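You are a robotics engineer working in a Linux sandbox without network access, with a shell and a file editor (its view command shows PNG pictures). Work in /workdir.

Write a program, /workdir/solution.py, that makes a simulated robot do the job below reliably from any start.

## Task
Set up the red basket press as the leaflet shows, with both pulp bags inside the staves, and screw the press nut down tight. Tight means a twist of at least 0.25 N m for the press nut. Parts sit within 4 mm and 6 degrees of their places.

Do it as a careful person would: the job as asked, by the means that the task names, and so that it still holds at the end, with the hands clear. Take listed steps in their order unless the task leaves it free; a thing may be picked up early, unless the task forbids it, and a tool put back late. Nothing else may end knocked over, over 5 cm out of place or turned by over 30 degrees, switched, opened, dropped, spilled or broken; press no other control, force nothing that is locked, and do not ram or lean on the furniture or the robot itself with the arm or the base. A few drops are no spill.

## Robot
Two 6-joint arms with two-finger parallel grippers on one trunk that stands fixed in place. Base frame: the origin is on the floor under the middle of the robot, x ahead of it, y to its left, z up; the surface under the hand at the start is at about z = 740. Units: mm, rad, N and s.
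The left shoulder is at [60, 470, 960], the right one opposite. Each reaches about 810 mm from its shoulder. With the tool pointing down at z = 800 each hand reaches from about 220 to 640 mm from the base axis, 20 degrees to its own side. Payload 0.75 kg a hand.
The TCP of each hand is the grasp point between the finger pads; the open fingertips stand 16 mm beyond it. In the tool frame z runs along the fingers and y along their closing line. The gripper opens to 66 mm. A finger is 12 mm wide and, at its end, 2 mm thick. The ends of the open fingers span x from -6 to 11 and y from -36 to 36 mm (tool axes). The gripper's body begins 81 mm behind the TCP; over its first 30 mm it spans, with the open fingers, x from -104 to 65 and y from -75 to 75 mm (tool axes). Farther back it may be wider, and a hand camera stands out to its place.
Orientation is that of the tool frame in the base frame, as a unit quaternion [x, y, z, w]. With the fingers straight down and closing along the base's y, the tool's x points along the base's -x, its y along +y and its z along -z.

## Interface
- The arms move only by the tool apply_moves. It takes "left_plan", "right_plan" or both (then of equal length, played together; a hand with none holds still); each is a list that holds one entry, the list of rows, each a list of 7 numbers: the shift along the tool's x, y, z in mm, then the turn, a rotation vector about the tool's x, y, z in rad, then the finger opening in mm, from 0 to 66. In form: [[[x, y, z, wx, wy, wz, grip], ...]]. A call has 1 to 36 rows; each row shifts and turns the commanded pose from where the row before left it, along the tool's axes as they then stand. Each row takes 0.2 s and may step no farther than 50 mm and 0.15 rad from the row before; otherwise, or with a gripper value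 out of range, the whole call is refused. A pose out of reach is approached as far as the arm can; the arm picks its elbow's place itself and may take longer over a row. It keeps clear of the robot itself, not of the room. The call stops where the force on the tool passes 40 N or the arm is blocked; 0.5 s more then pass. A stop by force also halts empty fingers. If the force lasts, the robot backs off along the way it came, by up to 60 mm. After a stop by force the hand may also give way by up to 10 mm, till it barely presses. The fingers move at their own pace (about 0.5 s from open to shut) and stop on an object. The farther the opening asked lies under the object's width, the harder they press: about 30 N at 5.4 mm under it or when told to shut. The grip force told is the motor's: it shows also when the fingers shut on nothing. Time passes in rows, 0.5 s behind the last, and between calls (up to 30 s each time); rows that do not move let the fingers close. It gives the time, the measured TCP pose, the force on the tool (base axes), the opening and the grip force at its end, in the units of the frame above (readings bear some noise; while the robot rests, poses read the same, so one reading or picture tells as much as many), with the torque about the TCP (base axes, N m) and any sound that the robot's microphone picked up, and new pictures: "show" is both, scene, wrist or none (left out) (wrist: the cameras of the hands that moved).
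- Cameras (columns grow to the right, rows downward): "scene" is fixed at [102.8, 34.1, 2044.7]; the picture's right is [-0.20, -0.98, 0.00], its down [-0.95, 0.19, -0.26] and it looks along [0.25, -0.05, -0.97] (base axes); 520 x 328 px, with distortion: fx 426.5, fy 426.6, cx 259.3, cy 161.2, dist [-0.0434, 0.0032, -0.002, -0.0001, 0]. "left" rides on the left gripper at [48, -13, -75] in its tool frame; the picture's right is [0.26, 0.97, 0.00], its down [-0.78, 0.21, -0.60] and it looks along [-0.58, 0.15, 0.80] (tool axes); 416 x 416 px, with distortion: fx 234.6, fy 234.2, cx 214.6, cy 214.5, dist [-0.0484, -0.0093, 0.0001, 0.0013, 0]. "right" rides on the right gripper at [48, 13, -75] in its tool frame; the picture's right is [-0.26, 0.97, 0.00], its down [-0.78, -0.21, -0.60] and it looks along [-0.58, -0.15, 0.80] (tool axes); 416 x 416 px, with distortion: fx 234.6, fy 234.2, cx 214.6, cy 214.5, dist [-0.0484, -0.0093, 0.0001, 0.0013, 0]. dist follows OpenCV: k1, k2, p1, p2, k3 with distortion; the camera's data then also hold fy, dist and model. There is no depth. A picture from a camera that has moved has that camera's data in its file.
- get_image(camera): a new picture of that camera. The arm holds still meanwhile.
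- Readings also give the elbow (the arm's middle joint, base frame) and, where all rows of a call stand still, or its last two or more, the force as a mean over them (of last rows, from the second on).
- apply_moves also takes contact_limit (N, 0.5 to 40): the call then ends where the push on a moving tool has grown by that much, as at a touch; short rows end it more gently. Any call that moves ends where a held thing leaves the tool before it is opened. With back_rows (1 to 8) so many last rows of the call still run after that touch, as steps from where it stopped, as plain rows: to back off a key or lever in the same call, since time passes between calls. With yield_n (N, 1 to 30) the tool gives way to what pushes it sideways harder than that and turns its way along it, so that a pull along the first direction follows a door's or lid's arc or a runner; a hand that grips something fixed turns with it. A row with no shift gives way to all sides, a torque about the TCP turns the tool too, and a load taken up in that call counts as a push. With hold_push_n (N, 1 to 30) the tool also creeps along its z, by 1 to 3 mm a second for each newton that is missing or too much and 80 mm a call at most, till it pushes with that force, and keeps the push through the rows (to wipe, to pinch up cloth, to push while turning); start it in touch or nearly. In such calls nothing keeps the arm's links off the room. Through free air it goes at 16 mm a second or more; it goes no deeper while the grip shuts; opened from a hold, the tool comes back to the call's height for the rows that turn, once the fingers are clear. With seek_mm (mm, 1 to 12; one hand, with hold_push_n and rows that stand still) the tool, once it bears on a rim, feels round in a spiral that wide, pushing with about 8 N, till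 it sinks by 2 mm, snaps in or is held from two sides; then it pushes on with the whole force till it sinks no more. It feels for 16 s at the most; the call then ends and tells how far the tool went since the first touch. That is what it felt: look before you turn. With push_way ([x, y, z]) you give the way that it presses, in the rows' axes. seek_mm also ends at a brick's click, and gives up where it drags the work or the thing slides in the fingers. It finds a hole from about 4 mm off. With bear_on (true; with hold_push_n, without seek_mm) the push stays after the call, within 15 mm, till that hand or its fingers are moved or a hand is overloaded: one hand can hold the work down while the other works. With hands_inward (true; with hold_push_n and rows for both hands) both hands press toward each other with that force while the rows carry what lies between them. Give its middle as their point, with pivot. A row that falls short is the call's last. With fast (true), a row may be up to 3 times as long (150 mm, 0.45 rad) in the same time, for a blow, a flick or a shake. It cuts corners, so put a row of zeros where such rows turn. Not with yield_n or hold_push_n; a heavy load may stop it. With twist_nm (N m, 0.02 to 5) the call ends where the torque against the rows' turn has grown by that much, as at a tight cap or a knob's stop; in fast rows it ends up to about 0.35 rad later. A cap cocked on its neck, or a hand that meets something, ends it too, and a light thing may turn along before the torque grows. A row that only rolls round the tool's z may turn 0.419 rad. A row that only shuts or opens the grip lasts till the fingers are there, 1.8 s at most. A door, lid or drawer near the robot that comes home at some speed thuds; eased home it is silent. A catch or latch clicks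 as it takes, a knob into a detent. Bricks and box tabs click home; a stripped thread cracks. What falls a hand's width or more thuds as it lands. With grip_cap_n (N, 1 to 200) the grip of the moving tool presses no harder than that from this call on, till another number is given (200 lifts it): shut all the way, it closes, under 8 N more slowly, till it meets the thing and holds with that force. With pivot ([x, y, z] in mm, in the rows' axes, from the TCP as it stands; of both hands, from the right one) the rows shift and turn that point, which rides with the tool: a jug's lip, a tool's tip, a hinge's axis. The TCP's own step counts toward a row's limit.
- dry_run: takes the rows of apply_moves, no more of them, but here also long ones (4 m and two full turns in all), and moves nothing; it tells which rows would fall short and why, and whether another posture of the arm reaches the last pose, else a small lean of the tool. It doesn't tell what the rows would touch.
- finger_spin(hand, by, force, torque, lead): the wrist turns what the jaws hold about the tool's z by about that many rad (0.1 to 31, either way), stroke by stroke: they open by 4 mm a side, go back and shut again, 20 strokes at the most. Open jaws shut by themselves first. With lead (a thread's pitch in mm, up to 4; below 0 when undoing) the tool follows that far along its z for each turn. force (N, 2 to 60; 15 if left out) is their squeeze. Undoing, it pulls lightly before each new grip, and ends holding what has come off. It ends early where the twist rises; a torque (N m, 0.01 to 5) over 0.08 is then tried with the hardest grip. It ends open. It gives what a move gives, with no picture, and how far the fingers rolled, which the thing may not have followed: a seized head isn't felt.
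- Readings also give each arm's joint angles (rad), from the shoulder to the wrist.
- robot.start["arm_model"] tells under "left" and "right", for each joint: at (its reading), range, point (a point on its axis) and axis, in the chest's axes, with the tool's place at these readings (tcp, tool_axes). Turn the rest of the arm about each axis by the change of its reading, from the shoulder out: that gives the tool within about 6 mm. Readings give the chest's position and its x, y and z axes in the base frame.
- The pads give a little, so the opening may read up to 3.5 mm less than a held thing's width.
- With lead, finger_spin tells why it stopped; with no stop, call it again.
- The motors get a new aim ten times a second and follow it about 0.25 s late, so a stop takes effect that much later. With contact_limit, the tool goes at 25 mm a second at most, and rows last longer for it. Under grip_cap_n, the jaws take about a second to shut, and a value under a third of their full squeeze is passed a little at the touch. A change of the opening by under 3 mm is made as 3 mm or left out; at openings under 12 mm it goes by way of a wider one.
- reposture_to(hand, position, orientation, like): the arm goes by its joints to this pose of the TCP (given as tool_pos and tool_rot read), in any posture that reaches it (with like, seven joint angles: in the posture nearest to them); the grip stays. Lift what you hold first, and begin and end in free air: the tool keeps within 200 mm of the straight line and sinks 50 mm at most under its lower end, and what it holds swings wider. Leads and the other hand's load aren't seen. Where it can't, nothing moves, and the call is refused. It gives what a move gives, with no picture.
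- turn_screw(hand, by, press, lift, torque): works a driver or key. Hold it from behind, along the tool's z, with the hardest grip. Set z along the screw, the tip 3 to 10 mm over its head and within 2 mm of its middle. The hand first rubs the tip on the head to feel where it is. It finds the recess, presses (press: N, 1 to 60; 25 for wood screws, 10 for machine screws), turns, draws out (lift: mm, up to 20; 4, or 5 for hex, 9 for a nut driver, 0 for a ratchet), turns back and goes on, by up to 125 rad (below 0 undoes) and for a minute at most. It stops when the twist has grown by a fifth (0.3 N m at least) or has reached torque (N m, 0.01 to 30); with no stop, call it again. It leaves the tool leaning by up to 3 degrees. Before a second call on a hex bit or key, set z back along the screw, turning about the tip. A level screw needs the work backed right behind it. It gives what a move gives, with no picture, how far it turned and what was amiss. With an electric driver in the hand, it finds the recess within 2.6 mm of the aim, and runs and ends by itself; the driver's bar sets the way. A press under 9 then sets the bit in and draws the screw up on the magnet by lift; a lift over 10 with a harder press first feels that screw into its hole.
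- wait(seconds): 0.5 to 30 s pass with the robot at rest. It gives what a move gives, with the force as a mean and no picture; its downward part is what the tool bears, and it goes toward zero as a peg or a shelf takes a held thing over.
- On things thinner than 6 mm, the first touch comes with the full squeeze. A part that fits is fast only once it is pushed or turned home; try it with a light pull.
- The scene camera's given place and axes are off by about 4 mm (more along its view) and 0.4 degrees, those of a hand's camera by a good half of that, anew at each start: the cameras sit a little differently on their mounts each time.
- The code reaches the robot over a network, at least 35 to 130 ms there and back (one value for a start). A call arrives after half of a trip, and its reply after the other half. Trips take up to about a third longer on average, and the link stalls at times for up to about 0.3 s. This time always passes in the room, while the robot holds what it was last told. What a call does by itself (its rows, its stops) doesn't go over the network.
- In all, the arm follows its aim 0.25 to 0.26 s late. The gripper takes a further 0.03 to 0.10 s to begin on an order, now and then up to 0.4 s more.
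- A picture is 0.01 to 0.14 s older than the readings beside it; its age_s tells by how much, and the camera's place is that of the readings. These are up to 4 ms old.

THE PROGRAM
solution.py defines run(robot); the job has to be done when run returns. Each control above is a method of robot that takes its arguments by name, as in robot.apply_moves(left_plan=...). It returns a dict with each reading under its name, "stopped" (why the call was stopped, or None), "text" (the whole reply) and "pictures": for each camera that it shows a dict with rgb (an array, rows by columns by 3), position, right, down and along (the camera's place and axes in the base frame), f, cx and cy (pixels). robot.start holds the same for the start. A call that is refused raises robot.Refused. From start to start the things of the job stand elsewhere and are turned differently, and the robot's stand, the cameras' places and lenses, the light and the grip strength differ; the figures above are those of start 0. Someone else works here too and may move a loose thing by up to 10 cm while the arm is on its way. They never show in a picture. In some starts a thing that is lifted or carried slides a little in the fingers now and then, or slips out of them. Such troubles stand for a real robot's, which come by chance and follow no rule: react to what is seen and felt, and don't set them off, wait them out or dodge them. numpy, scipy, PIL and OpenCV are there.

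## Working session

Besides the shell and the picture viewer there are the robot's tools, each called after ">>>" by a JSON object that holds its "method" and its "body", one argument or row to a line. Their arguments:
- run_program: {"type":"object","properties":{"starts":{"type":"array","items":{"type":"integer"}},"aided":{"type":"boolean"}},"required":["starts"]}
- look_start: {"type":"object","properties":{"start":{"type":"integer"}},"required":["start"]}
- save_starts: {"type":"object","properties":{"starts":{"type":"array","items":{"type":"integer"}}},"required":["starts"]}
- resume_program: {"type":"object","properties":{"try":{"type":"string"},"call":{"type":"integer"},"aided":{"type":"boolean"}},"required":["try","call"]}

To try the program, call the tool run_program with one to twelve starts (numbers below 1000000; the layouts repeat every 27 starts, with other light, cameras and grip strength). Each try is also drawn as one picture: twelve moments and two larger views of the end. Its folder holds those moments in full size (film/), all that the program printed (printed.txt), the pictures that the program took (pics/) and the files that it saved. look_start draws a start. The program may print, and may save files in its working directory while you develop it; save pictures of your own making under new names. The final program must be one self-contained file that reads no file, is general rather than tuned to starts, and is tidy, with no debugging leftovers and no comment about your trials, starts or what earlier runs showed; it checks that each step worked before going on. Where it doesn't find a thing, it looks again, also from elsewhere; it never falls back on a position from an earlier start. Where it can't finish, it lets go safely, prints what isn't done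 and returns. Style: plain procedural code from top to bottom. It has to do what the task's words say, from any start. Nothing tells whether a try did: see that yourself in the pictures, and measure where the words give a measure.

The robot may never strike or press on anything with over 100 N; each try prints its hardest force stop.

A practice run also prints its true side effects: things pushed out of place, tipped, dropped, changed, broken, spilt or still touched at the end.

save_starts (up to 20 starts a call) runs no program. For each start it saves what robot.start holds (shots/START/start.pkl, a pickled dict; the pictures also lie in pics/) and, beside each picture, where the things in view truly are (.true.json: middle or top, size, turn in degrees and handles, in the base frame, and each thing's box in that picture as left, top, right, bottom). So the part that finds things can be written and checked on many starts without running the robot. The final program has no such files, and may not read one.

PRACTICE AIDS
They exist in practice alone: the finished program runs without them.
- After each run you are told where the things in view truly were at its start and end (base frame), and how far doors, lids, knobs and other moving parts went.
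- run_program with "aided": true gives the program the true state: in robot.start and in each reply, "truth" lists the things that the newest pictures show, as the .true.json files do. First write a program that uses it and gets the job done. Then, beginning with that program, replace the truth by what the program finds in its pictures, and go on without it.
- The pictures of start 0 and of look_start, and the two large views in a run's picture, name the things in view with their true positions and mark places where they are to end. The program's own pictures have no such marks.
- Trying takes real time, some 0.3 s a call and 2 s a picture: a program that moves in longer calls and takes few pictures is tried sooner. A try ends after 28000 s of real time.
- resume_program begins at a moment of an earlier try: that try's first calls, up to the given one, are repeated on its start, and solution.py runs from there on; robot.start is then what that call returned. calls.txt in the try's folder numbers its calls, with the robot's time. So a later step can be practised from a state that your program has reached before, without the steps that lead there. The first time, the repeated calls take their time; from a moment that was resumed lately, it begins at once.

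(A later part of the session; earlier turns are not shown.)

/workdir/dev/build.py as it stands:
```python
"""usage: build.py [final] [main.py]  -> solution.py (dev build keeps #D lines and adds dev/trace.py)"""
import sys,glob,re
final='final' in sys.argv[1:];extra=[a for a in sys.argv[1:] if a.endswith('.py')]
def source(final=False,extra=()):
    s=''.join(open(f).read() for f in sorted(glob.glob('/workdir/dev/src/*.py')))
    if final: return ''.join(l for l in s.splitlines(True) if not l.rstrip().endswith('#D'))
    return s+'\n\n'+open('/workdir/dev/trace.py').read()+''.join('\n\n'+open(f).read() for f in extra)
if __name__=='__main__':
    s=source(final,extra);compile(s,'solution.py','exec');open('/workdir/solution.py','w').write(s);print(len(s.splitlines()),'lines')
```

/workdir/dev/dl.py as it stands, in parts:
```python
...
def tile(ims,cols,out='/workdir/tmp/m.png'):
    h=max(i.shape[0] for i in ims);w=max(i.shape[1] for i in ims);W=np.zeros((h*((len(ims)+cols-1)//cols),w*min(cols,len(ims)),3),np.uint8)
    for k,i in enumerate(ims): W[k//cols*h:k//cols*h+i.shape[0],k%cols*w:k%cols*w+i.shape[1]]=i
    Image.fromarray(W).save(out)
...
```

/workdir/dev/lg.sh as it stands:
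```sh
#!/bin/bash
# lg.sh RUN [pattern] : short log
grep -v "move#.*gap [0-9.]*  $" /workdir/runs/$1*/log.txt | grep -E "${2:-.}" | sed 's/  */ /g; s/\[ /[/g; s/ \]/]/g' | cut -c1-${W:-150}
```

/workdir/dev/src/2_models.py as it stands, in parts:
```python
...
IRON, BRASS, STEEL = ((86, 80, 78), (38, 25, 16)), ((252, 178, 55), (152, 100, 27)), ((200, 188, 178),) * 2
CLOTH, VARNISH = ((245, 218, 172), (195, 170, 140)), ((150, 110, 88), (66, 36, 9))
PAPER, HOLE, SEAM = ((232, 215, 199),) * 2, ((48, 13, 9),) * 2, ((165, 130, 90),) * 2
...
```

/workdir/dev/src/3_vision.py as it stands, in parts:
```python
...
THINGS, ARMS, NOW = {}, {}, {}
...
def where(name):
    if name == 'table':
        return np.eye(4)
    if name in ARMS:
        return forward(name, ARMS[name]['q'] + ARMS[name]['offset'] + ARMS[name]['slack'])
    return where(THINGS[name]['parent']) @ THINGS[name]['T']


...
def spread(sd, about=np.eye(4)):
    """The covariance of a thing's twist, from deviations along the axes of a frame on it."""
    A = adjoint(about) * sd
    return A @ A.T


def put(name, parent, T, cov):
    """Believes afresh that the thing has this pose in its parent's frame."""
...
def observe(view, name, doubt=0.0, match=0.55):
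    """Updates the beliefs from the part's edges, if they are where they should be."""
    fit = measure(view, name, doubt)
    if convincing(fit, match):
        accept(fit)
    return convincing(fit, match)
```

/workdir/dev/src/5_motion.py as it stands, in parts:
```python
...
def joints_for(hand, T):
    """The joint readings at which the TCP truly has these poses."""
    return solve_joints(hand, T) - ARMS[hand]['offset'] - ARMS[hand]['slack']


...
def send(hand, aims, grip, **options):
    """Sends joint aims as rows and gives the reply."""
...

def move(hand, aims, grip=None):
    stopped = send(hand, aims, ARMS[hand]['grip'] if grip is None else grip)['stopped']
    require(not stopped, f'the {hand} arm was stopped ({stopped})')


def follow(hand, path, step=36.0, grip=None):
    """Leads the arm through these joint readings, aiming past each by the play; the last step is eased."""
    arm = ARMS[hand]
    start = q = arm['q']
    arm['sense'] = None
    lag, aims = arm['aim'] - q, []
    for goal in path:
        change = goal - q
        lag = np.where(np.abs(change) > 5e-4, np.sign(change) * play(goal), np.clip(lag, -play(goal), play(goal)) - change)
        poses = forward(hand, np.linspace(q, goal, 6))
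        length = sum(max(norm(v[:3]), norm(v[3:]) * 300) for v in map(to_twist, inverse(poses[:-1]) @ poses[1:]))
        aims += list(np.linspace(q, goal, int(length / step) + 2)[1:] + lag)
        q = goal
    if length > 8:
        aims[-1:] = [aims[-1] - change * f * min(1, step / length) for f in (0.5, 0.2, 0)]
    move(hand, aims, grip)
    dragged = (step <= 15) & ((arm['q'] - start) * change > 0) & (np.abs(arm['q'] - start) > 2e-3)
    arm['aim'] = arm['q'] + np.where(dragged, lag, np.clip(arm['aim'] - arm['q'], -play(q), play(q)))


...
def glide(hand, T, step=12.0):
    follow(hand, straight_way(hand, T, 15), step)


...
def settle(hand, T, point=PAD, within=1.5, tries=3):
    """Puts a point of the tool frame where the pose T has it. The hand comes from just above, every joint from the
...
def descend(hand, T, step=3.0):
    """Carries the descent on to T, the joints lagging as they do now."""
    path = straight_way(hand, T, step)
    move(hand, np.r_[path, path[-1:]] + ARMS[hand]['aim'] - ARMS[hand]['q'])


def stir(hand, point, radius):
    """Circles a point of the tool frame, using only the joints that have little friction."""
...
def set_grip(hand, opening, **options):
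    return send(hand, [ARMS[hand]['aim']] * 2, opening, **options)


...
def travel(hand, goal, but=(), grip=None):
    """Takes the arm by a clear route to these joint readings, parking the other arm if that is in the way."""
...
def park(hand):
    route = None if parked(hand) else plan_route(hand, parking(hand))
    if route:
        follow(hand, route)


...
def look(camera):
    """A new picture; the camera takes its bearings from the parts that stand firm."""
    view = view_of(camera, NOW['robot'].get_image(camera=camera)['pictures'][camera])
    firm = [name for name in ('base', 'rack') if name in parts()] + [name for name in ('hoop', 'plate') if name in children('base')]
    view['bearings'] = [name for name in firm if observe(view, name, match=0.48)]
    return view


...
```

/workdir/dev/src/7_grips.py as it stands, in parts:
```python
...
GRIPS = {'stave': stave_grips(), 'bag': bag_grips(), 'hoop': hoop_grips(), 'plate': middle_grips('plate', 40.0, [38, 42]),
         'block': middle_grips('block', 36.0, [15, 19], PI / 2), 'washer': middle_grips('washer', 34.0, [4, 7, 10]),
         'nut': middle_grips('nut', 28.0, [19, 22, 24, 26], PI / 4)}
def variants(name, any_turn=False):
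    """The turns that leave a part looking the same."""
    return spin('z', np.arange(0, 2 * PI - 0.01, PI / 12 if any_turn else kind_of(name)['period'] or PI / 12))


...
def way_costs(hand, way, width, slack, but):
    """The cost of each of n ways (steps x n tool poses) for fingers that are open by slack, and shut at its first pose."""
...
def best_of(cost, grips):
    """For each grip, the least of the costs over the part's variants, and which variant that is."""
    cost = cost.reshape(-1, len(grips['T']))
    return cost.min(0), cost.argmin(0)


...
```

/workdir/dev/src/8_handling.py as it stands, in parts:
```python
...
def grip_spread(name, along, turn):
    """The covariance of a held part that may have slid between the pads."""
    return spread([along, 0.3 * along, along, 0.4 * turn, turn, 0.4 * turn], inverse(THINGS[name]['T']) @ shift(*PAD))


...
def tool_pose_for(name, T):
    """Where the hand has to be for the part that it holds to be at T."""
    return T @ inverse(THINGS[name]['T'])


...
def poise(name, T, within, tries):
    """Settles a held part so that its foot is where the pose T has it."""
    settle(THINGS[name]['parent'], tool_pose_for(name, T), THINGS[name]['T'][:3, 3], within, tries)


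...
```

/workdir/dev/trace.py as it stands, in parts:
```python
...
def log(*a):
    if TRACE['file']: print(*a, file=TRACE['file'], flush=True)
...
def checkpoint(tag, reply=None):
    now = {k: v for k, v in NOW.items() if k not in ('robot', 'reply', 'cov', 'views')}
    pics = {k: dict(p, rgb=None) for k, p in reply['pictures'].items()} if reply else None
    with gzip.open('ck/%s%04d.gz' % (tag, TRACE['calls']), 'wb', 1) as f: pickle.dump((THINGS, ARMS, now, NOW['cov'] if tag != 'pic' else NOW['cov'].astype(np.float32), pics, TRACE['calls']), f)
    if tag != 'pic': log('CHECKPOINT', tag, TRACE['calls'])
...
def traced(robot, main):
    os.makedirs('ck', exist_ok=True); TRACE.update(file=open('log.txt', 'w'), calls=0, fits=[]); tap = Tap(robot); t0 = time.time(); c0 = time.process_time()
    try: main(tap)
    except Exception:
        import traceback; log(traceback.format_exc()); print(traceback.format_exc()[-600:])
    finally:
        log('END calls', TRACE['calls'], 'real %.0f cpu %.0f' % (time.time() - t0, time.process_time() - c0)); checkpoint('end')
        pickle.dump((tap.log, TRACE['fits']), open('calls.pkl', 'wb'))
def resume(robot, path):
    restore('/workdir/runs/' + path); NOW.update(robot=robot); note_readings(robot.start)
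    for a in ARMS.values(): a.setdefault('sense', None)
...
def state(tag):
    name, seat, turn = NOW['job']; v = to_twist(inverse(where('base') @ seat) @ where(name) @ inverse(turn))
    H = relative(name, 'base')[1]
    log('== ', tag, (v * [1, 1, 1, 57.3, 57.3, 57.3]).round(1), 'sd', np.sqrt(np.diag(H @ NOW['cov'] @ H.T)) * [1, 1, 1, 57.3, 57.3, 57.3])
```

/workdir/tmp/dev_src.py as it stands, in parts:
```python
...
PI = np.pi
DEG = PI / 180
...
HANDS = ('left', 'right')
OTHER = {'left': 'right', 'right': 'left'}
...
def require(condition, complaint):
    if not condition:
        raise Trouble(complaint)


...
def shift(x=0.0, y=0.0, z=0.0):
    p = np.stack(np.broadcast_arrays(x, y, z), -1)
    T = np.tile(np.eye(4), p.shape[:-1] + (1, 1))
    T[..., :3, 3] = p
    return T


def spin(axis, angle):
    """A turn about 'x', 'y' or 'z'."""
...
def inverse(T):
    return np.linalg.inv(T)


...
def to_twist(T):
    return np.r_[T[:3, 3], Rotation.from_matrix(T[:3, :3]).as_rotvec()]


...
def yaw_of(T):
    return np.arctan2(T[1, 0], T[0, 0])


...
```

```bash
cd /workdir; W=120 dev/lg.sh 024 | grep -v "fit.*\(rack\|None\)\|settle\|travel" | head -100; python dev/ov.py 024 -s 0.9 -c 4
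```

```text
 picture #509 ['right']
 fit right base n=30 sh=0.03 m=0.42 s=1.0 [0.18 -0.37 0.24 -0. -0. 0.02] sw 0.02 NO
 fit right hoop n=319 sh=0.48 m=0.82 s=3.8 [-0.58 0.54 0.56 0.2 0.03 0.15] sw 0.09 
 fit right plate n=193 sh=0.39 m=0.73 s=1.6 [-0.21 0.08 0.07 0.03 0.04 -0.04] sw 0.06 
 fit right plate n=193 sh=0.39 m=0.73 s=0.5 [-0.08 0.03 0.01 0. 0. -0.02] sw 0.06 
PLAN block right cost 2.1 t30 d91 36.0
 picture #511 ['right']
 fit right block n=100 sh=0.40 m=0.76 s=5.9 [-1.29 3.06 0.68 -0.54 -0.07 0.45] sw -0.23 
 move#517 right 2 lag [6.9 3.3 20.5 -2.7 -9.9 11.2] at [631.1 -403.7 770.7] F [-2. -1. 3.1] gap 35.3 {'grip_cap_n': 200}
 shut right block 35.3 36.0 [2.23 -3.64 2.36 0.01 0. -0.] 20.2
 picture #519 ['right']
 fit right block n=176 sh=0.60 m=0.77 s=0.8 [0.39 -0.2 -0.92 -0.38 0.35 -0.15] sw -0.09 
 picture #521 ['right']
 fit right hoop n=115 sh=0.19 m=0.82 s=3.5 [-0.64 0.72 0.5 0.1 0.17 0.06] sw 0.10 
 fit right plate n=36 sh=0.09 m=0.82 s=0.0 [-0.05 0.01 0.01 0.01 0. 0.02] sw -0.00 
 fit right block n=185 sh=0.63 m=0.69 s=0.3 [0.02 0.05 0.1 -0.03 -0.1 0.] sw -0.11 
CHECKPOINT block_over 521
 picture #525 ['right']
 fit right hoop n=147 sh=0.24 m=0.80 s=2.3 [-0.16 -0.05 -0.49 -0. 0.03 0.03] sw 0.05 
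 fit right plate n=37 sh=0.09 m=0.80 s=0.1 [-0.07 0.03 0.01 0.01 0. 0.01] sw -0.02 
 fit right block n=191 sh=0.65 m=0.67 s=0.4 [0.08 0.04 0.05 0. -0.17 0.06] sw -0.11 
== sighted [-0.9 0.5 44.7 -0.1 0.4 0.4] sd [0.29 0.44 0.51 0.17 0.37 0.24]
== poised [-0.8 0.3 45.2 -0. 0.1 0.5] sd [0.46 0.54 0.61 0.19 0.38 0.25]
== pushed [-1.3 -0.2 34.6 -0.1 0.3 0.6] sd [0.51 0.57 0.64 0.19 0.38 0.25]
== pushed [-1.2 -0.2 29.7 -0.2 0.2 0.5] sd [0.53 0.59 0.66 0.19 0.39 0.25]
== down [1. -0.3 1.1 0.2 0.2 -0.4] sd [0.64 0.66 0.73 0.2 0.4 0.26]
 picture #535 ['right']
 fit right base n=13 sh=0.01 m=0.74 s=0.2 [0.21 0.2 0.21 0.03 -0.03 -0.01] sw 0.06 NO
 fit right hoop n=257 sh=0.40 m=0.78 s=0.6 [-0.12 0.12 -0.16 0.02 0.04 0.01] sw 0.09 
 fit right plate n=46 sh=0.10 m=0.66 s=0.0 [-0. 0.02 0.03 0.01 0. 0.04] sw 0.03 
 fit right block n=135 sh=0.54 m=0.73 s=1.8 [-0.98 0.75 0.4 -0.91 -0.88 -0.8] sw -0.14 
== seated [1. -0.7 0.4 0.9 0.9 -0.8] sd [0.43 0.53 0.71 0.43 0.97 0.23]
CHECKPOINT block 535
PLAN washer right cost 2.7 t-20 d100 34.0
 picture #537 ['right']
 fit right washer n=133 sh=0.83 m=0.79 s=0.9 [-8.83 6.79 0.3 -0.02 0. 0.] sw -0.08 
 move#542 right 2 lag [2.6 11.6 12.6 1.9 -3.2 0.5] at [437.3 -488.8 771.7] F [1.8 -0.6 5.] gap 33.1 {'grip_cap_n': 200} 
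 shut right washer 33.1 34.0 [0.41 -0.86 0.1 0. 0. 0.01] 19.7
 picture #544 ['right']
 fit right washer n=144 sh=0.72 m=0.64 s=0.2 [0.46 0.26 -0.37 0.16 -1. -0.02] sw 0.01 
 picture #546 ['right']
 fit right base n=39 sh=0.04 m=0.57 s=0.5 [0.45 -0.07 -0.07 -0.02 -0.03 0.01] sw -0.08 NO
 fit right hoop n=283 sh=0.45 m=0.83 s=1.3 [0.06 -0.13 0.73 0. 0.01 -0.03] sw 0.09 
 fit right plate n=59 sh=0.17 m=0.77 s=0.1 [-0.04 0.05 -0.01 0.01 0.01 -0.] sw 0.01 
 fit right washer n=136 sh=0.72 m=0.73 s=0.1 [-0.05 -0.05 -0.21 -0.19 -0.16 0.01] sw -0.05 
CHECKPOINT washer_over 546
 picture #550 ['right']
 fit right base n=39 sh=0.04 m=0.63 s=0.6 [0.34 0.01 0.07 0.01 -0.01 0.01] sw -0.05 NO
 fit right hoop n=279 sh=0.45 m=0.82 s=1.7 [-0. -0.39 -0.08 -0.03 0. 0.01] sw 0.06 
 fit right plate n=62 sh=0.18 m=0.79 s=0.2 [-0.08 0.04 -0.02 0.01 0.01 -0.02] sw -0.02 
 fit right washer n=133 sh=0.69 m=0.70 s=0.3 [0.02 -0.05 -0.26 -0.72 0.31 -0.02] sw -0.02 
== sighted [-0.5 -0.6 21. 0.4 -0.1 0.3] sd [0.25 0.28 0.57 1.19 1.49 1.66]
== poised [-0.4 0.3 19.2 0.1 -0.1 0.3] sd [0.32 0.35 0.6 1.19 1.49 1.66]
== pushed [0.6 0.4 16.6 0.1 -0.4 0.2] sd [0.35 0.38 0.62 1.19 1.49 1.66]
== stirred [0.6 0.1 9.5 -0.2 -0.1 -0.] sd [0.37 0.41 0.64 1.19 1.49 1.66]
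== down [0.3 0.2 6.3 0.5 0.2 -0.1] sd [0.41 0.44 0.66 1.19 1.49 1.66]
 picture #558 ['right']
 fit right base n=37 sh=0.04 m=0.56 s=1.4 [0.61 -0.77 -0.05 -0.08 -0.05 -0.01] sw -0.09 NO
 fit right hoop n=217 sh=0.39 m=0.82 s=1.0 [0.04 0.59 0.05 0.09 -0. -0.05] sw 0.11 
 fit right plate n=72 sh=0.23 m=0.78 s=0.1 [0.01 0.06 -0.01 0.01 -0. 0.03] sw -0.02 
 fit right washer n=74 sh=0.52 m=0.81 s=0.0 [-0.1 -0.13 -0.19 -0.02 0.12 0.02] sw 0.01 
== seated [0.1 0.1 -0.2 0. -0.1 0.] sd [0.29 0.32 1.37 1.65 1.65 2.58]
CHECKPOINT washer 558
PLAN nut right cost 1.4 t30 d88 28.0
 picture #560 ['right']
 fit right nut n=213 sh=0.48 m=0.67 s=0.4 [-2.18 1.45 -0.38 -0.06 0.01 -0.24] sw -0.01 
 move#564 right 2 lag [3.6 13.6 -0.1 10.6 11.8 -5.9] at [567. -506.6 770.3] F [0.4 0.3 3.1] gap 27.4 {'grip_cap_n': 200}
 shut right nut 27.4 28.0 [-1.23 -0.01 0.76 0. 0. 0.01] 19.5
 picture #566 ['right']
 fit right nut n=214 sh=0.40 m=0.75 s=0.4 [0.1 0.19 -0.3 -0.01 -0.03 -0.51] sw 0.11 
 picture #568 ['right']
 fit right hoop n=198 sh=0.33 m=0.80 s=4.2 [-0.68 0.53 0.17 0.08 0.16 0.08] sw 0.08 
 fit right plate n=45 sh=0.11 m=0.66 s=0.0 [-0.03 0. 0.01 0.01 -0. 0.01] sw 0.01 
 fit right nut n=205 sh=0.39 m=0.72 s=0.4 [0. 0.1 0.01 0.08 -0.02 -0.02] sw 0.12 
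CHECKPOINT nut_over 568
 picture #571 ['right']
 fit right hoop n=201 sh=0.32 m=0.80 s=1.5 [-0.23 0.19 -0.04 0.03 0.05 0.03] sw 0.10 
 fit right plate n=41 sh=0.09 m=0.67 s=0.0 [-0.02 0.01 0.02 0. 0. 0.03] sw 0.03 
 fit right nut n=211 sh=0.40 m=0.72 s=0.4 [-0.07 0.05 0.01 0.01 0.13 -0.02] sw 0.13 
== sighted [0.2 -0.2 14.3 -0.1 -0.1 0.1] sd [0.3 0.34 0.36 0.36 0.34 0.39]
 picture #573 ['left']
 fit left base n=129 sh=0.14 m=0.58 s=0.2 [0.31 0.4 -0.17 0.05 -0.03 0.01] sw 0.05 
 fit left hoop n=218 sh=0.46 m=0.75 s=3.3 [-0.02 -0.49 0.03 0.06 -0.12 -0.03] sw 0.15 
 fit left plate n=56 sh=0.16 m=0.70 s=0.4 [-0.13 -0.05 0. -0.01 0. -0.02] sw 0.07 
 fit left nut n=109 sh=0.34 m=0.78 s=1.2 [-0.02 -0.03 0.07 0. -0.18 0.15] sw 0.18 
== sighted [-0.6 -0.1 12.4 -0. 0.1 0.1] sd [0.27 0.25 0.27 0.27 0.27 0.28]
 picture #575 ['left']
 fit left base n=73 sh=0.08 m=0.64 s=0.0 [0.11 -0.04 0.12 -0.01 0. 0.02] sw 0.01 
 fit left hoop n=249 sh=0.53 m=0.68 s=5.1 [-0.1 -0.61 0.2 0.01 -0.06 -0.06] sw 0.11 
 fit left plate n=57 sh=0.16 m=0.71 s=0.6 [-0.1 -0.08 -0.04 -0.02 0.01 -0.03] sw 0.05 
 fit left nut n=91 sh=0.29 m=0.73 s=12.0 [0.18 -0.12 -0.83 0.28 -0.02 0.23] sw 0.19 
CHECKPOINT nut_sighted 575
END calls 575 real 128 cpu 8
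CHECKPOINT end 575
```

View /workdir/tmp/m.png

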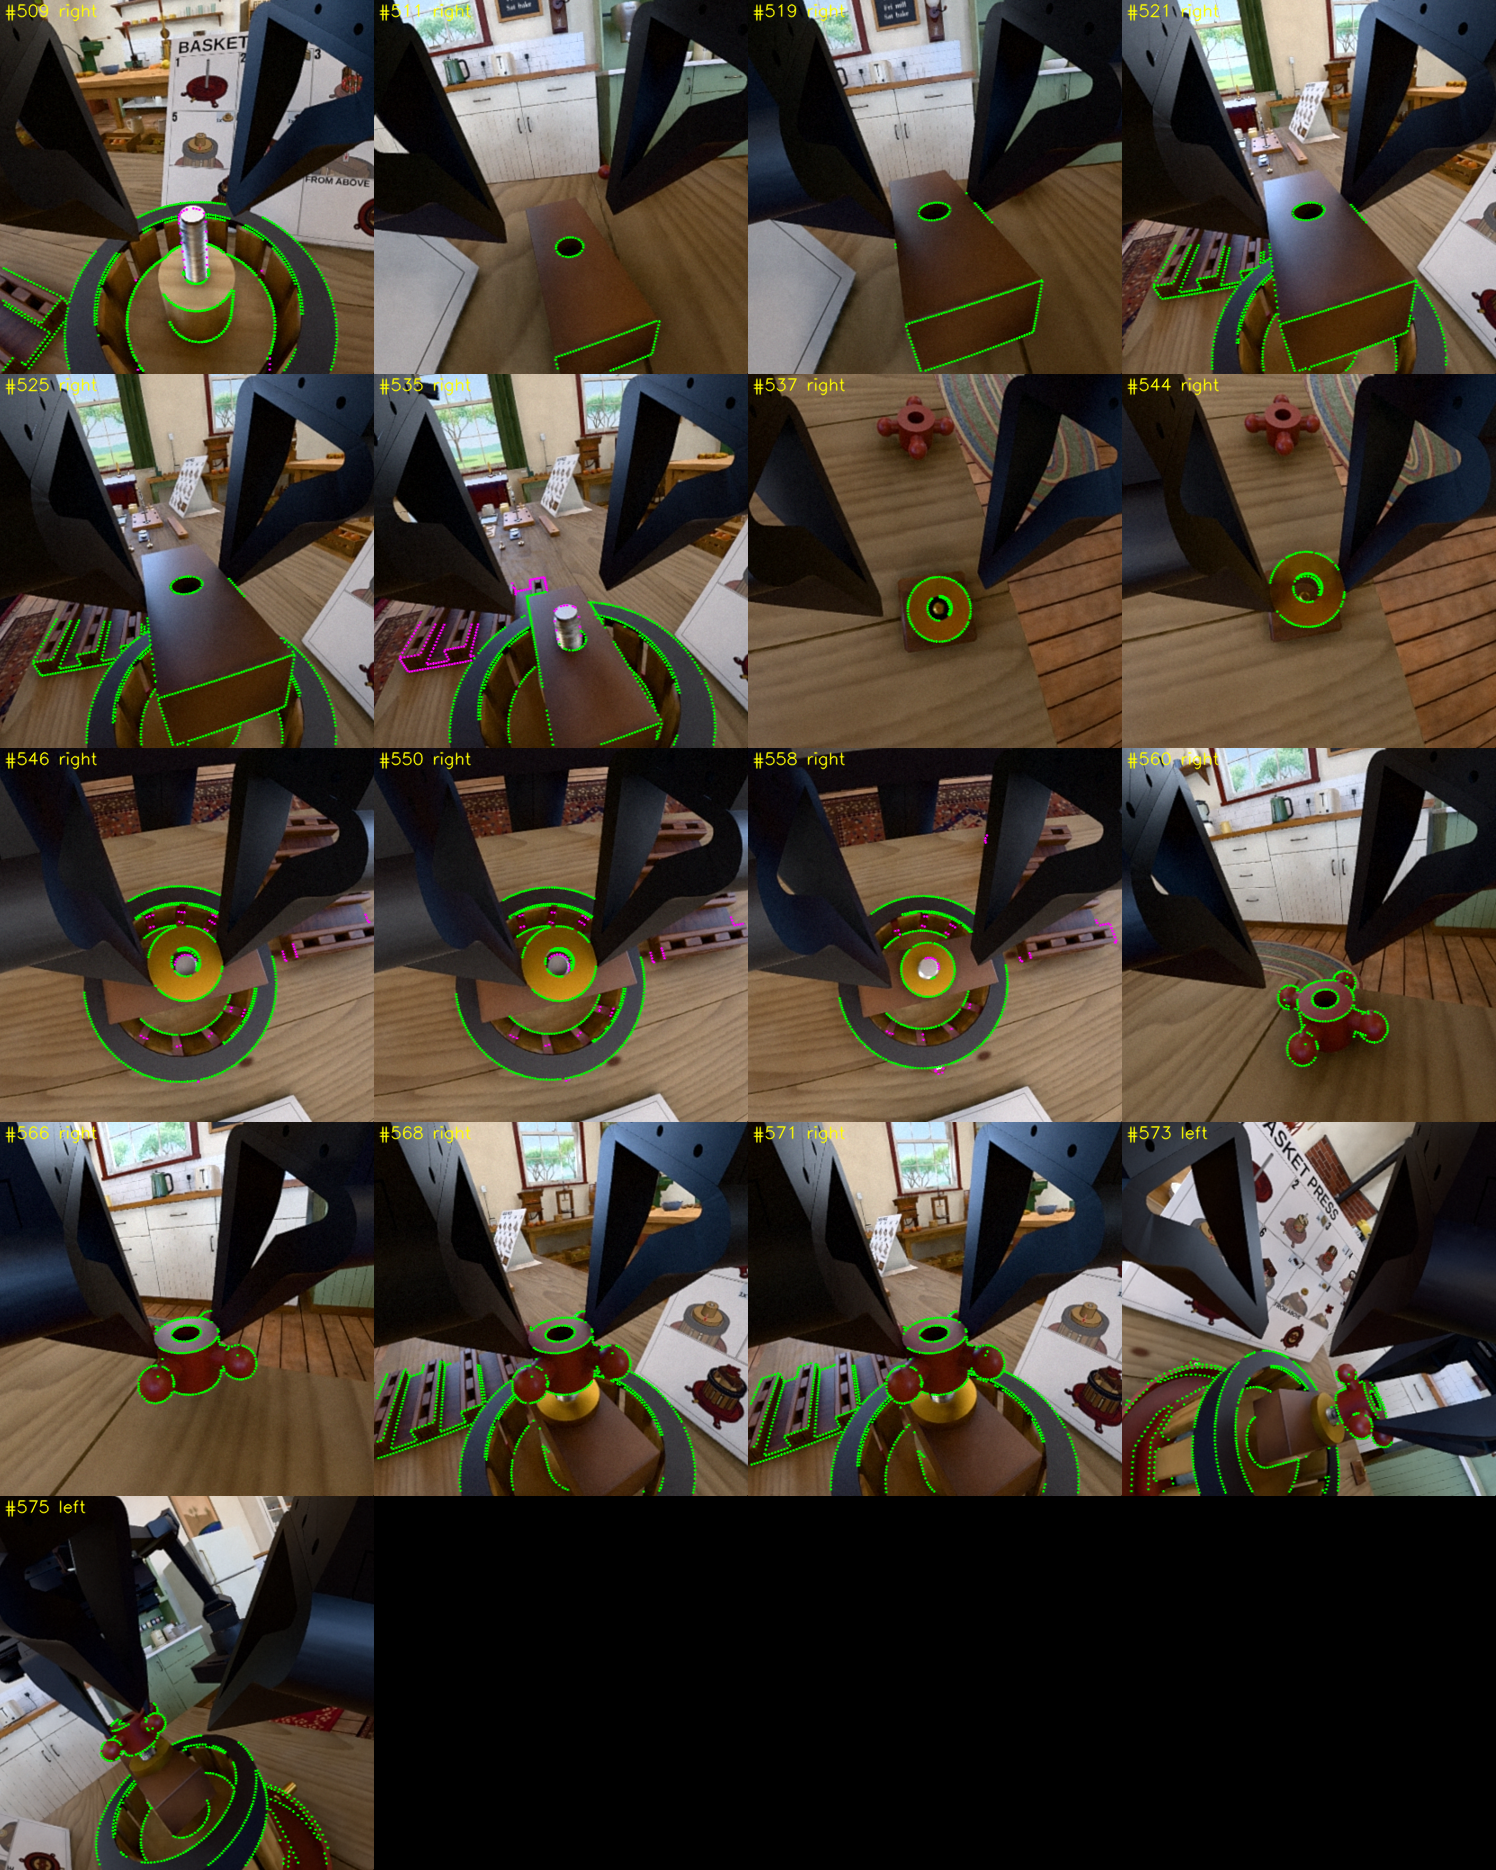

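```bash
cd /workdir; export OMP_NUM_THREADS=1 OPENBLAS_NUM_THREADS=1; sed -i 's/((150, 110, 88), (66, 36, 9))/((130, 88, 68), (66, 36, 9))/' dev/src/2_models.py
cat > dev/m4.py <<'E'
def tq(): log('    torque', NOW['reply']['right_torque'], 'F', NOW['reply']['right_ft_force'], 'gap', ARMS['right']['gap'])
def see(tag, doubt=0.0):
    state(tag); tq(); observe(look('left'), 'nut', doubt); state(tag + ' seen')
def main(robot):
    resume(robot, '024_start1/ck/end0575.gz')
    name, seat, turn = NOW['job']; seat = where('base') @ seat; hand = 'right'
    poise(name, seat @ shift(z=13) @ turn, 0.55, 4); state('poised'); tq()
    for k in range(3):
        descend(hand, shift(z=-4) @ where(hand)); state('pushed'); tq()
    see('pushed', grip_spread(name, .5, .02))
    stir(hand, THINGS[name]['T'][:3, 3], 2); see('stirred', grip_spread(name, .5, .02))
    z = (inverse(seat) @ where(name))[2, 3]
    for a in range(3):
        follow(hand, joints_for(hand, tool_pose_for(name, seat @ shift(z=z - 3) @ spin('z', -np.linspace(a, a + 1, 4)[1:] * PI / 6) @ turn)), 15)
        see('turned', grip_spread(name, .5, .02))
    put(name, 'base', inverse(where('base')) @ where(name), spread([1, 1, 2, .05, .05, .05]))
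    set_grip(hand, 46); see('open')
    glide(hand, shift(z=18) @ where(hand)); see('lifted')
def run(robot): traced(robot, main)
E
python dev/build.py dev/m4.py
```

```text
1658 lines
```

>>> {"method": "resume_program", "body": {
  "try": "runs/024_start1",
  "call": 575
}}

```text
start 1: the program ran to its end; ended at 1208 s after 19 calls; force stops 0; side effects: none; picture: runs/025_start1/film.png
truly, at the start (base frame, mm): oak stave middle [329.0, 205.0, 803.0], turned -94.0 degrees; oak stave middle [325.0, 155.0, 803.0], turned -94.0 degrees; oak stave middle [321.0, 105.0, 803.0], turned -94.0 degrees; oak stave middle [395.0, 200.0, 803.0], turned -94.0 degrees; oak stave middle [391.0, 150.0, 803.0], turned -94.0 degrees; oak stave middle [387.0, 100.0, 803.0], turned -94.0 degrees; oak stave middle [460.0, 195.0, 803.0], turned -94.0 degrees; oak stave middle [456.0, 145.0, 803.0], turned -94.0 degrees; oak stave middle [453.0, 95.0, 803.0], turned -94.0 degrees; oak stave middle [526.0, 190.0, 803.0], turned -94.0 degrees; oak stave middle [522.0, 140.0, 803.0], turned -94.0 degrees; oak stave middle [518.0, 90.0, 803.0], turned -94.0 degrees; pulp bag middle [352.0, -37.0, 775.0], turned 169.0 degrees; pulp bag middle [397.0, -171.0, 775.0], turned -94.0 degrees; iron hoop middle [511.0, -324.0, 751.0], turned -97.0 degrees; pressing plate middle [361.0, -298.0, 765.0], turned 69.0 degrees
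truly, at the end (base frame, mm): oak stave middle [568.0, -72.0, 825.0], turned -60.0 degrees; oak stave middle [568.0, -128.0, 825.0], turned -120.0 degrees; oak stave middle [471.0, -72.0, 825.0], turned -120.0 degrees; oak stave middle [576.0, -100.0, 825.0], turned -90.0 degrees; oak stave middle [492.0, -52.0, 825.0], turned -150.0 degrees; oak stave middle [464.0, -100.0, 825.0], turned -90.0 degrees; oak stave middle [548.0, -51.0, 825.0], turned -30.0 degrees; oak stave middle [548.0, -148.0, 825.0], turned -150.0 degrees; oak stave middle [471.0, -128.0, 825.0], turned -60.0 degrees; oak stave middle [520.0, -44.0, 825.0], turned -180.0 degrees; oak stave middle [520.0, -156.0, 825.0], turned 180.0 degrees; oak stave middle [492.0, -149.0, 825.0], turned 149.0 degrees; pulp bag middle [494.0, -101.0, 805.0], turned 89.0 degrees; pulp bag middle [547.0, -97.0, 805.0], turned -88.0 degrees; iron hoop middle [520.0, -99.0, 872.0], turned 113.0 degrees; pressing plate middle [520.0, -99.0, 865.0], turned 8.0 degrees
```

```bash
cd /workdir; grep -E "move#|==|torque|text|fit left nut|Trouble|Error" runs/025_start1/log.txt | sed 's/  */ /g; s/\[ /[/g; s/ \]/]/g; s/ sd .*//' | cut -c1-150; python dev/ov.py 025 -s 2.2 -c 4 -z nut -w 130 -raw 1
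```

```text
 move#576 right 7 lag [0.3 6.5 -7.3 7.9 8.8 -7.8] at [513.4 -103.6 962.9] F [1.6 0.4 1.3] gap 27.4 
 move#577 right 7 lag [0.6 5. 4. 8.1 4. -9.5] at [514.9 -102.3 966.7] F [0.6 -0.4 -1.] gap 27.4 
 move#578 right 7 lag [-0.9 6.4 1.4 11.9 6.9 -9.5] at [513.7 -102.8 964.5] F [0.7 -1.6 3.9] gap 27.4 
== poised [0.3 0.3 13.7 -0.1 -0.3 0.1]
 torque [-0.04, 0.06, 0.01] F [0.7, -1.6, 3.9] gap 27.4
 move#579 right 3 lag [-0.1 9.6 8.1 11.2 -0.4 -13.3] at [513.9 -102.7 964.4] F [-0.9 -2.2 7.] gap 27.4 
== pushed [0.5 0.4 13.6 0.1 -0.3 -0.]
 torque [-0.12, 0.11, -0.03] F [-0.9, -2.2, 7.0] gap 27.4
 move#580 right 3 lag [0.2 14. 6.1 5.3 5.3 -13.4] at [514.2 -102. 962.9] F [-1.3 -3. 9.9] gap 27.4 
== pushed [0.9 1.5 12.2 0.6 -0.5 -0.2]
 torque [-0.13, 0.1, -0.06] F [-1.3, -3.0, 9.9] gap 27.4
 move#581 right 3 lag [-0. 21.4 3.2 3.8 8.9 -11.9] at [514.1 -101.8 962.5] F [0.1 -1.7 10.6] gap 27.4 
== pushed [1. 1.8 11.8 0.9 -0.8 -0.2]
 torque [-0.12, 0.12, -0.01] F [0.1, -1.7, 10.6] gap 27.4
== pushed [1. 1.8 11.8 0.9 -0.8 -0.2]
 torque [-0.12, 0.12, -0.01] F [0.1, -1.7, 10.6] gap 27.4
 fit left nut n=104 sh=0.32 m=0.62 s=11.9 [0.6 1.38 -0.66 1.37 -0.01 0.9] sw 0.05 
== pushed seen [-0.5 1.7 11.1 0.2 0.4 0.7]
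 move#583 right 14 lag [0.4 20.3 5.2 3.6 5.5 -9.4] at [513.2 -101.7 962.] F [-3.4 -4.9 6.5] gap 27.4 
== stirred [-0.6 1.6 11. 0.1 0.4 0.8]
 torque [-0.03, -0.06, -0.08] F [-3.4, -4.9, 6.5] gap 27.4
 fit left nut n=104 sh=0.32 m=0.65 s=4.1 [0.26 0.33 0.22 0.49 -0.48 0.88] sw 0.10 
== stirred seen [-1. 1.7 11.1 0.3 1.1 1.7]
 move#585 right 14 lag [0.5 -8.3 9.9 3.4 0.8 -6.3] at [513.5 -102. 962.9] F [2.4 0.3 1.5] gap 27.4 
== turned [0.5 1.2 12. 0.5 -0.3 -30.2]
 torque [0.15, 0.07, 0.09] F [2.4, 0.3, 1.5] gap 27.4
 fit left nut n=105 sh=0.33 m=0.63 s=4.9 [-0.63 0.85 -1.58 1.47 0.88 0.63] sw 0.04 
== turned seen [-0.3 0.6 10.5 -0.8 0.9 -29.6]
 move#587 right 14 lag [1.5 11.6 0.4 3. -5.2 5.5] at [513.6 -101.7 962.8] F [-4.4 -4.9 5.7] gap 27.4 
== turned [1.2 0.8 11.5 0.1 -0.4 -59.9]
 torque [0.15, 0.05, 0.08] F [-4.4, -4.9, 5.7] gap 27.4
 fit left nut n=99 sh=0.31 m=0.62 s=4.9 [0.07 1.48 -0.32 1.13 0.44 1.08] sw 0.04 
== turned seen [0. 1.6 11.1 -0.4 0.8 -58.9]
 move#589 right 14 lag [-2.3 13.6 -7.2 13.3 0.9 2.5] at [513. -101.5 962.6] F [-5.9 -7.4 4.8] gap 27.4 
== turned [0.8 0.4 11.1 0.3 -1. -89.8]
 torque [0.29, -0.36, 0.48] F [-5.9, -7.4, 4.8] gap 27.4
 fit left nut n=67 sh=0.23 m=0.61 s=5.7 [-0.92 0.98 -0.4 0.68 1.18 1.34] sw 0.11 
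== turned seen [-0.5 0.8 10.6 -0.8 0.1 -88.5]
 move#591 right 2 lag [3.9 10. -7.4 -13.2 6.5 2.1] at [512.1 -99.4 960.1] F [-1.9 -2. 2.8] gap 46.4 
== open [-0.5 0.8 10.6 -0.8 0.1 -88.5]
 torque [0.35, -0.16, 0.21] F [-1.9, -2.0, 2.8] gap 46.4
 fit left nut n=58 sh=0.20 m=0.72 s=1.4 [0.48 -0.08 -0.17 -0.01 -0.71 2.53] sw 0.10 
== open seen [-0.1 1. 10.4 -0. -0.1 -86.]
 move#593 right 4 lag [3.7 -15.4 -32.6 -13.1 11.4 -10.6] at [508.5 -99.5 967.5] F [-1.1 -2.1 -1.9] gap 46.4 
== lifted [-0.1 1. 10.4 -0. -0.1 -86.]
 torque [0.14, -0.12, 0.09] F [-1.1, -2.1, -1.9] gap 46.4
 fit left nut n=73 sh=0.24 m=0.72 s=0.4 [0.1 -0.06 -0.07 0.11 -0.22 0.11] sw 0.10 
== lifted seen [0. 1. 10.4 0.2 -0.1 -85.9]
```

View /workdir/tmp/m.png

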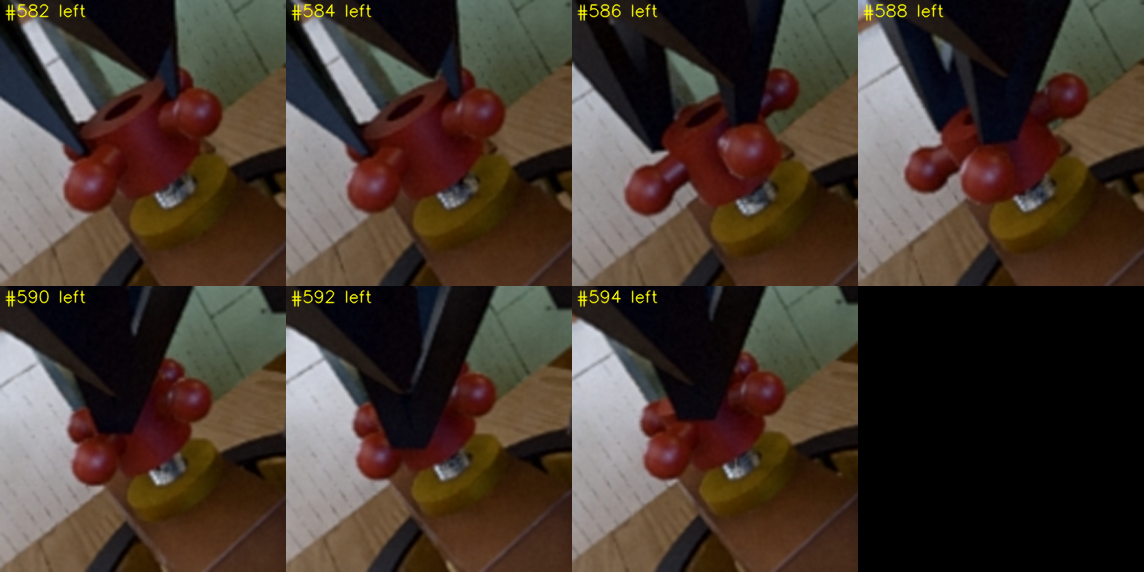

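```bash
cd /workdir; export OMP_NUM_THREADS=1 OPENBLAS_NUM_THREADS=1; python - <<'E'
p='dev/src/5_motion.py';s=open(p).read()
s=s.replace('''def move(hand, aims, grip=None):
    stopped = send(hand, aims, ARMS[hand]['grip'] if grip is None else grip)['stopped']
    require(not stopped, f'the {hand} arm was stopped ({stopped})')
''','''def move(hand, aims, grip=None, **options):
    stopped = send(hand, aims, ARMS[hand]['grip'] if grip is None else grip, **options)['stopped']
    require(options or not stopped, f'the {hand} arm was stopped ({stopped})')
''').replace("def follow(hand, path, step=36.0, grip=None):","def follow(hand, path, step=36.0, grip=None, **options):").replace("    move(hand, aims, grip)\n","    move(hand, aims, grip, **options)\n")
open(p,'w').write(s)
E
cat > dev/m4.py <<'E'
def tq(hand): log('    torque', NOW['reply'][hand + '_torque'], 'F', NOW['reply'][hand + '_ft_force'], 'gap', ARMS[hand]['gap'])
def stroke_plan():
    grips, turns, plans = GRIPS['nut'], variants('nut', True), []
    seat = where('base') @ shift(z=(inverse(where('base')) @ where('nut'))[2, 3] - 4)
    way = spin('z', np.array([10, 15, -15, -45, -70, -95]) * DEG) @ shift(z=[0, 15, 0, 15, 0, 15])
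    T = seat @ way[:, None] @ (turns[:, None] @ grips['T']).reshape(-1, 4, 4)
    for hand in HANDS:
        cost = way_costs(hand, T, np.tile(grips['width'], len(turns)), 38, ['nut']) + 6 * np.maximum(1.3 - joints_for(hand, T)[..., 2].min(0), 0)
        cost, k = best_of(cost, grips)
        j = (cost + grips['cost']).argmin()
        plans.append((cost[j] + grips['cost'][j], hand, grips['T'][j], yaw_of(turns[k[j]])))
    log([(p[0], p[1], np.arccos(-p[2][2, 2]) / DEG, p[3] / DEG) for p in plans])
    return min(plans, key=lambda p: p[0])[1:]
def main(robot):
    resume(robot, '025_start1/ck/end0594.gz')
    name = 'nut'
    hand, grip, first = stroke_plan()
    park(OTHER[hand])
    for n in range(30):
        local = THINGS[name]['T']
        start = first + 15 * DEG - (first + 15 * DEG - yaw_of(local)) % (PI / 2)
        at = lambda a, up=0: where('base') @ shift(z=local[2, 3] + up) @ spin('z', a) @ grip
        if n == 0: travel(hand, joints_for(hand, at(start, 25)), grip=66)
        else: follow(hand, joints_for(hand, at(np.linspace(first - PI / 2, start, 6), np.array([6, 12, 12, 12, 10, 8]))), grip=66)
        settle(hand, at(start), within=2, tries=2)
        if n % 2 == 0 or n > 20:
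            put(name, 'base', shift(z=local[2, 3]) @ spin('z', start), spread([.4, .4, 1.5, .01, .01, .1]))
            observe(look(hand), name); local = THINGS[name]['T']; log('NUT', n, to_twist(local) * [1, 1, 1, 57.3, 57.3, 57.3], start / DEG)
        set_grip(hand, 0); tq(hand)
        follow(hand, joints_for(hand, at(np.linspace(start, first - PI / 2, 7)[1:], -1.5)), 30, twist_nm=0.35); tq(hand)
        reached = inverse(where('base')) @ where(hand) @ inverse(grip)
        log('STROKE', n, to_twist(spin('z', PI / 2 - first) @ reached) * [1, 1, 1, 57.3, 57.3, 57.3], NOW['reply']['stopped'])
        stopped = NOW['reply']['stopped']
        put(name, 'base', shift(z=local[2, 3] - .44) @ spin('z', yaw_of(reached)), spread([.4, .4, 1.5, .01, .01, .1]))
        if stopped and local[2, 3] < 183: checkpoint('stopped'); break
        set_grip(hand, 66)
def run(robot): traced(robot, main)
E
python dev/build.py dev/m4.py
```

```text
1676 lines
```

>>> {"method": "resume_program", "body": {
  "try": "runs/025_start1",
  "call": 594
}}

```text
start 1: the program ran to its end; ended at 1596 s after 158 calls; force stops 0; side effects: bp nut is still touched; picture: runs/026_start1/film.png
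truly, at the start (base frame, mm): oak stave middle [329.0, 205.0, 803.0], turned -94.0 degrees; oak stave middle [325.0, 155.0, 803.0], turned -94.0 degrees; oak stave middle [321.0, 105.0, 803.0], turned -94.0 degrees; oak stave middle [395.0, 200.0, 803.0], turned -94.0 degrees; oak stave middle [391.0, 150.0, 803.0], turned -94.0 degrees; oak stave middle [387.0, 100.0, 803.0], turned -94.0 degrees; oak stave middle [460.0, 195.0, 803.0], turned -94.0 degrees; oak stave middle [456.0, 145.0, 803.0], turned -94.0 degrees; oak stave middle [453.0, 95.0, 803.0], turned -94.0 degrees; oak stave middle [526.0, 190.0, 803.0], turned -94.0 degrees; oak stave middle [522.0, 140.0, 803.0], turned -94.0 degrees; oak stave middle [518.0, 90.0, 803.0], turned -94.0 degrees; pulp bag middle [352.0, -37.0, 775.0], turned 169.0 degrees; pulp bag middle [397.0, -171.0, 775.0], turned -94.0 degrees; iron hoop middle [511.0, -324.0, 751.0], turned -97.0 degrees; pressing plate middle [361.0, -298.0, 765.0], turned 69.0 degrees
truly, at the end (base frame, mm): oak stave middle [568.0, -72.0, 825.0], turned -60.0 degrees; oak stave middle [568.0, -128.0, 825.0], turned -120.0 degrees; oak stave middle [471.0, -72.0, 825.0], turned -120.0 degrees; oak stave middle [576.0, -100.0, 825.0], turned -90.0 degrees; oak stave middle [492.0, -52.0, 825.0], turned -150.0 degrees; oak stave middle [464.0, -100.0, 825.0], turned -90.0 degrees; oak stave middle [548.0, -51.0, 825.0], turned -30.0 degrees; oak stave middle [548.0, -148.0, 825.0], turned -150.0 degrees; oak stave middle [471.0, -128.0, 825.0], turned -60.0 degrees; oak stave middle [520.0, -44.0, 825.0], turned -180.0 degrees; oak stave middle [520.0, -156.0, 825.0], turned 180.0 degrees; pulp bag middle [494.0, -101.0, 805.0],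 turned 89.0 degrees; pulp bag middle [547.0, -97.0, 805.0], turned -88.0 degrees; iron hoop middle [520.0, -99.0, 872.0], turned 113.0 degrees; pressing plate middle [520.0, -99.0, 865.0], turned 8.0 degrees; pressing block middle [521.0, -100.0, 902.0], turned 90.0 degrees
```

```bash
cd /workdir; head -1 runs/026_start1/log.txt;  grep -E "NUT|STROKE|text|Trouble|Error|END" runs/026_start1/log.txt | sed 's/  */ /g; s/\[ /[/g; s/ \]/]/g; s/ sd .*//' | cut -c1-150; tail -22 runs/026_start1/log.txt | sed 's/  */ /g' | cut -c1-170
```

```text
[(np.float64(inf), 'left', np.float64(19.999999999999993), np.float64(0.0)), (np.float64(4.18781191953041), 'right', np.float64(40.000000000000014), np.float64(29.999999999999996))]
NUT 0 [0.16 -0.29 189.77 -0.1 -0.05 34.19] 34.14393753191125
STROKE 0 [0.07 -0.36 187.65 -0.26 -0.37 -0.24] None
STROKE 1 [-0.18 -0.54 186.94 -0.11 -0.33 0.06] None
NUT 2 [0.09 -0.28 188.87 -0.17 -0.08 29.99] 30.060249789628553
STROKE 2 [0.48 0.5 187.31 0.03 -0.2 -0.12] None
STROKE 3 [0.15 0.21 186.44 0. -0.42 0.05] None
NUT 4 [0.18 -0.2 187.91 -0.18 -0.13 30.25] 30.050402175479803
STROKE 4 [0.28 0.23 186.48 -0.19 0.12 -0.05] None
STROKE 5 [0.57 1. 186.14 0.15 -0.29 -0.49] None
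NUT 6 [0.15 -0.17 186.97 -0.18 -0.15 30.08] 29.51319055466772
STROKE 6 [0.54 0.5 185.68 -0.18 -0.04 -0.08] None
STROKE 7 [0.28 0.76 185.01 0.05 -0.18 -0.21] None
NUT 8 [0.06 -0.21 186.16 -0.11 -0.13 30.88] 29.79081041905664
STROKE 8 [0.26 0.18 185.48 -0.23 -0.09 -0.22] None
STROKE 9 [-0.39 -0.25 183.91 0.06 -0.2 0.15] None
NUT 10 [0.11 -0.25 185.27 -0.19 -0.16 32.11] 30.151766271986094
STROKE 10 [0.99 1.62 185.75 0.11 -0.09 -0.15] None
STROKE 11 [-0.02 0.42 183.8 0.16 -0.25 0.05] None
NUT 12 [0.11 -0.23 184.54 -0.26 -0.05 32.42] 30.052340959399107
STROKE 12 [-0.04 0.3 182.9 -0.05 -0.26 0.15] None
STROKE 13 [0.74 0.96 183.6 0.13 -0.26 -0.19] None
NUT 14 [0.05 -0.25 183.59 -0.17 -0.11 32.9] 29.807926324302645
STROKE 14 [-1.03 -0.21 182.3 -0.18 -0.07 -0.06] None
STROKE 15 [0.35 0.82 182.81 0.26 -0.18 -0.28] None
NUT 16 [0.12 -0.27 182.73 -0.31 -0.12 32.58] 29.724306644195917
STROKE 16 [-0.09 0.15 181.52 -0.11 -0.17 0.05] None
STROKE 17 [-0.25 0.3 180.64 0.1 -0.16 -0.04] None
NUT 18 [0.09 -0.22 181.87 -0.26 -0.01 31.74] 29.95519505976312
STROKE 18 [0.27 0.88 180.25 0.1 -0.15 -0.39] None
STROKE 19 [0.12 0.21 179.34 -0.02 -0.07 -0.02] None
NUT 20 [0.07 -0.19 180.91 -0.21 -0.07 29.07] 29.976595623817012
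STROKE 20 [0.47 0.91 179.42 0.02 -0.2 0.19] None
NUT 21 [0.1 -0.22 180.54 -0.36 -0.06 30.11] 30.19412783553609
STROKE 21 [-0.35 0.05 178.13 -0.38 0.09 -0.03] None
NUT 22 [0.14 -0.21 180.08 -0.26 -0.05 29.68] 29.965309432389024
STROKE 22 [-0. 0.38 180.3 -0.21 -0.3 0.49] None
NUT 23 [0.08 -0.21 179.76 -0.33 -0.07 38.71] 30.488215528944096
STROKE 23 [1.1 -2.67 181.83 -0.15 0.18 72.86] stopped in row 5 (right hand): the torque grew by the amount asked; the commanded pose is now the measur
END calls 752 real 380 cpu 7
STROKE 22 [ -0. 0.38 180.3 -0.21 -0.3 0.49] None
 move#746 right 2 lag [ 3.3 -3.3 -0.2 -3.2 1.8 -4.5] at [ 513.5 -101.5 944.7] F [-3.8 -4.4 -0.8] gap 66.1 
 move#747 right 18 lag [ 0.6 4.1 -20.3 -17.1 17.7 10.7] at [ 514.6 -103.9 953.1] F [-3. -2. -0.7] gap 66.1 
 move#748 right 7 lag [ 9.9 8.1 1.6 -6.5 3.9 7.5] at [ 514.9 -106. 947.5] F [1.1 0.7 1.7] gap 66.1 
 settle right 0 [-1.6 2.68 4.48]
 move#749 right 7 lag [10.2 1.9 12. 1.7 -0.6 -0.3] at [ 515. -103.2 951.3] F [ 0.5 -0.2 0.7] gap 66.1 
 settle right 1 [-1.67 -0.01 0.63]
 picture #750 ['right']
 fit right base None
 fit right rack n=221 sh=0.41 m=0.59 s=0.6 [-1.12 0.13 0.18 -0. 0.12 0.03] sw -0.04 
 fit right hoop n=218 sh=0.32 m=0.76 s=0.5 [-0.11 0.19 0.24 0.03 0.04 0.04] sw 0.09 
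 fit right plate n=37 sh=0.07 m=0.72 s=0.0 [-0.01 0.01 0.01 -0. 0. -0. ] sw 0.02 
 fit right nut n=252 sh=0.46 m=0.68 s=3.2 [-0.05 -0.27 0.12 -0.33 0.02 8.25] sw 0.12 
NUT 23 [ 0.08 -0.21 179.76 -0.33 -0.07 38.71] 30.488215528944096
 move#751 right 2 lag [ 11.7 0.1 13.9 -4. -12.8 3.8] at [ 513.7 -103.3 950.7] F [-4.3 -4.8 4.7] gap 27.4 
 torque [0.0, 0.12, 0.04] F [-4.3, -4.8, 4.7] gap 27.4
 move#752 right 20 lag [ 298. 220.1 -349.2 -1161.9 517.8 2090.8] at [ 511.4 -105.5 954.1] F [ 1.9 1. -2.3] gap 25.5 {'twist_nm': 0.35} STOP stopped in row 5 (right hand):
 torque [0.0, -0.11, -0.07] F [1.9, 1.0, -2.3] gap 25.5
STROKE 23 [ 1.1 -2.67 181.83 -0.15 0.18 72.86] stopped in row 5 (right hand): the torque grew by the amount asked; the commanded pose is now the measured one
CHECKPOINT stopped 752
END calls 752 real 380 cpu 7
CHECKPOINT end 752
```

```bash
cd /workdir; export OMP_NUM_THREADS=1 OPENBLAS_NUM_THREADS=1; cat > dev/m5.py <<'E'
def main(robot):
    resume(robot, '026_start1/ck/end0752.gz')
    name, hand = 'nut', 'right'
    grip = inverse(where(name)) @ where(hand)
    def see():
        observe(look(hand), name, spread([.1, .1, .3, .002, .002, .08]))
        r = NOW['reply']; log('NUT', (to_twist(THINGS[name]['T']) * [1, 1, 1, 57.3, 57.3, 57.3])[[2, 5]], 'hand', (to_twist(inverse(where('base')) @ where(hand) @ inverse(grip)) * [1, 1, 1, 57.3, 57.3, 57.3]).round(1), r['right_torque'], r['right_ft_force'], r['right_finger_gap'])
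    see()
    T0 = where(hand); axis = where('base')
    for k in range(1, 13):
        T = axis @ spin('z', -k * 3 * DEG) @ inverse(axis) @ T0
        move(hand, joints_for(hand, np.array([T, T, T])), twist_nm=3); log('CMD', -k * 3, NOW['reply']['stopped'])
        see()
        if abs(NOW['reply']['right_torque'][2]) > 1.2: break
    set_grip(hand, 66); see()
def run(robot): traced(robot, main)
E
python dev/build.py dev/m5.py
```

```text
1655 lines
```

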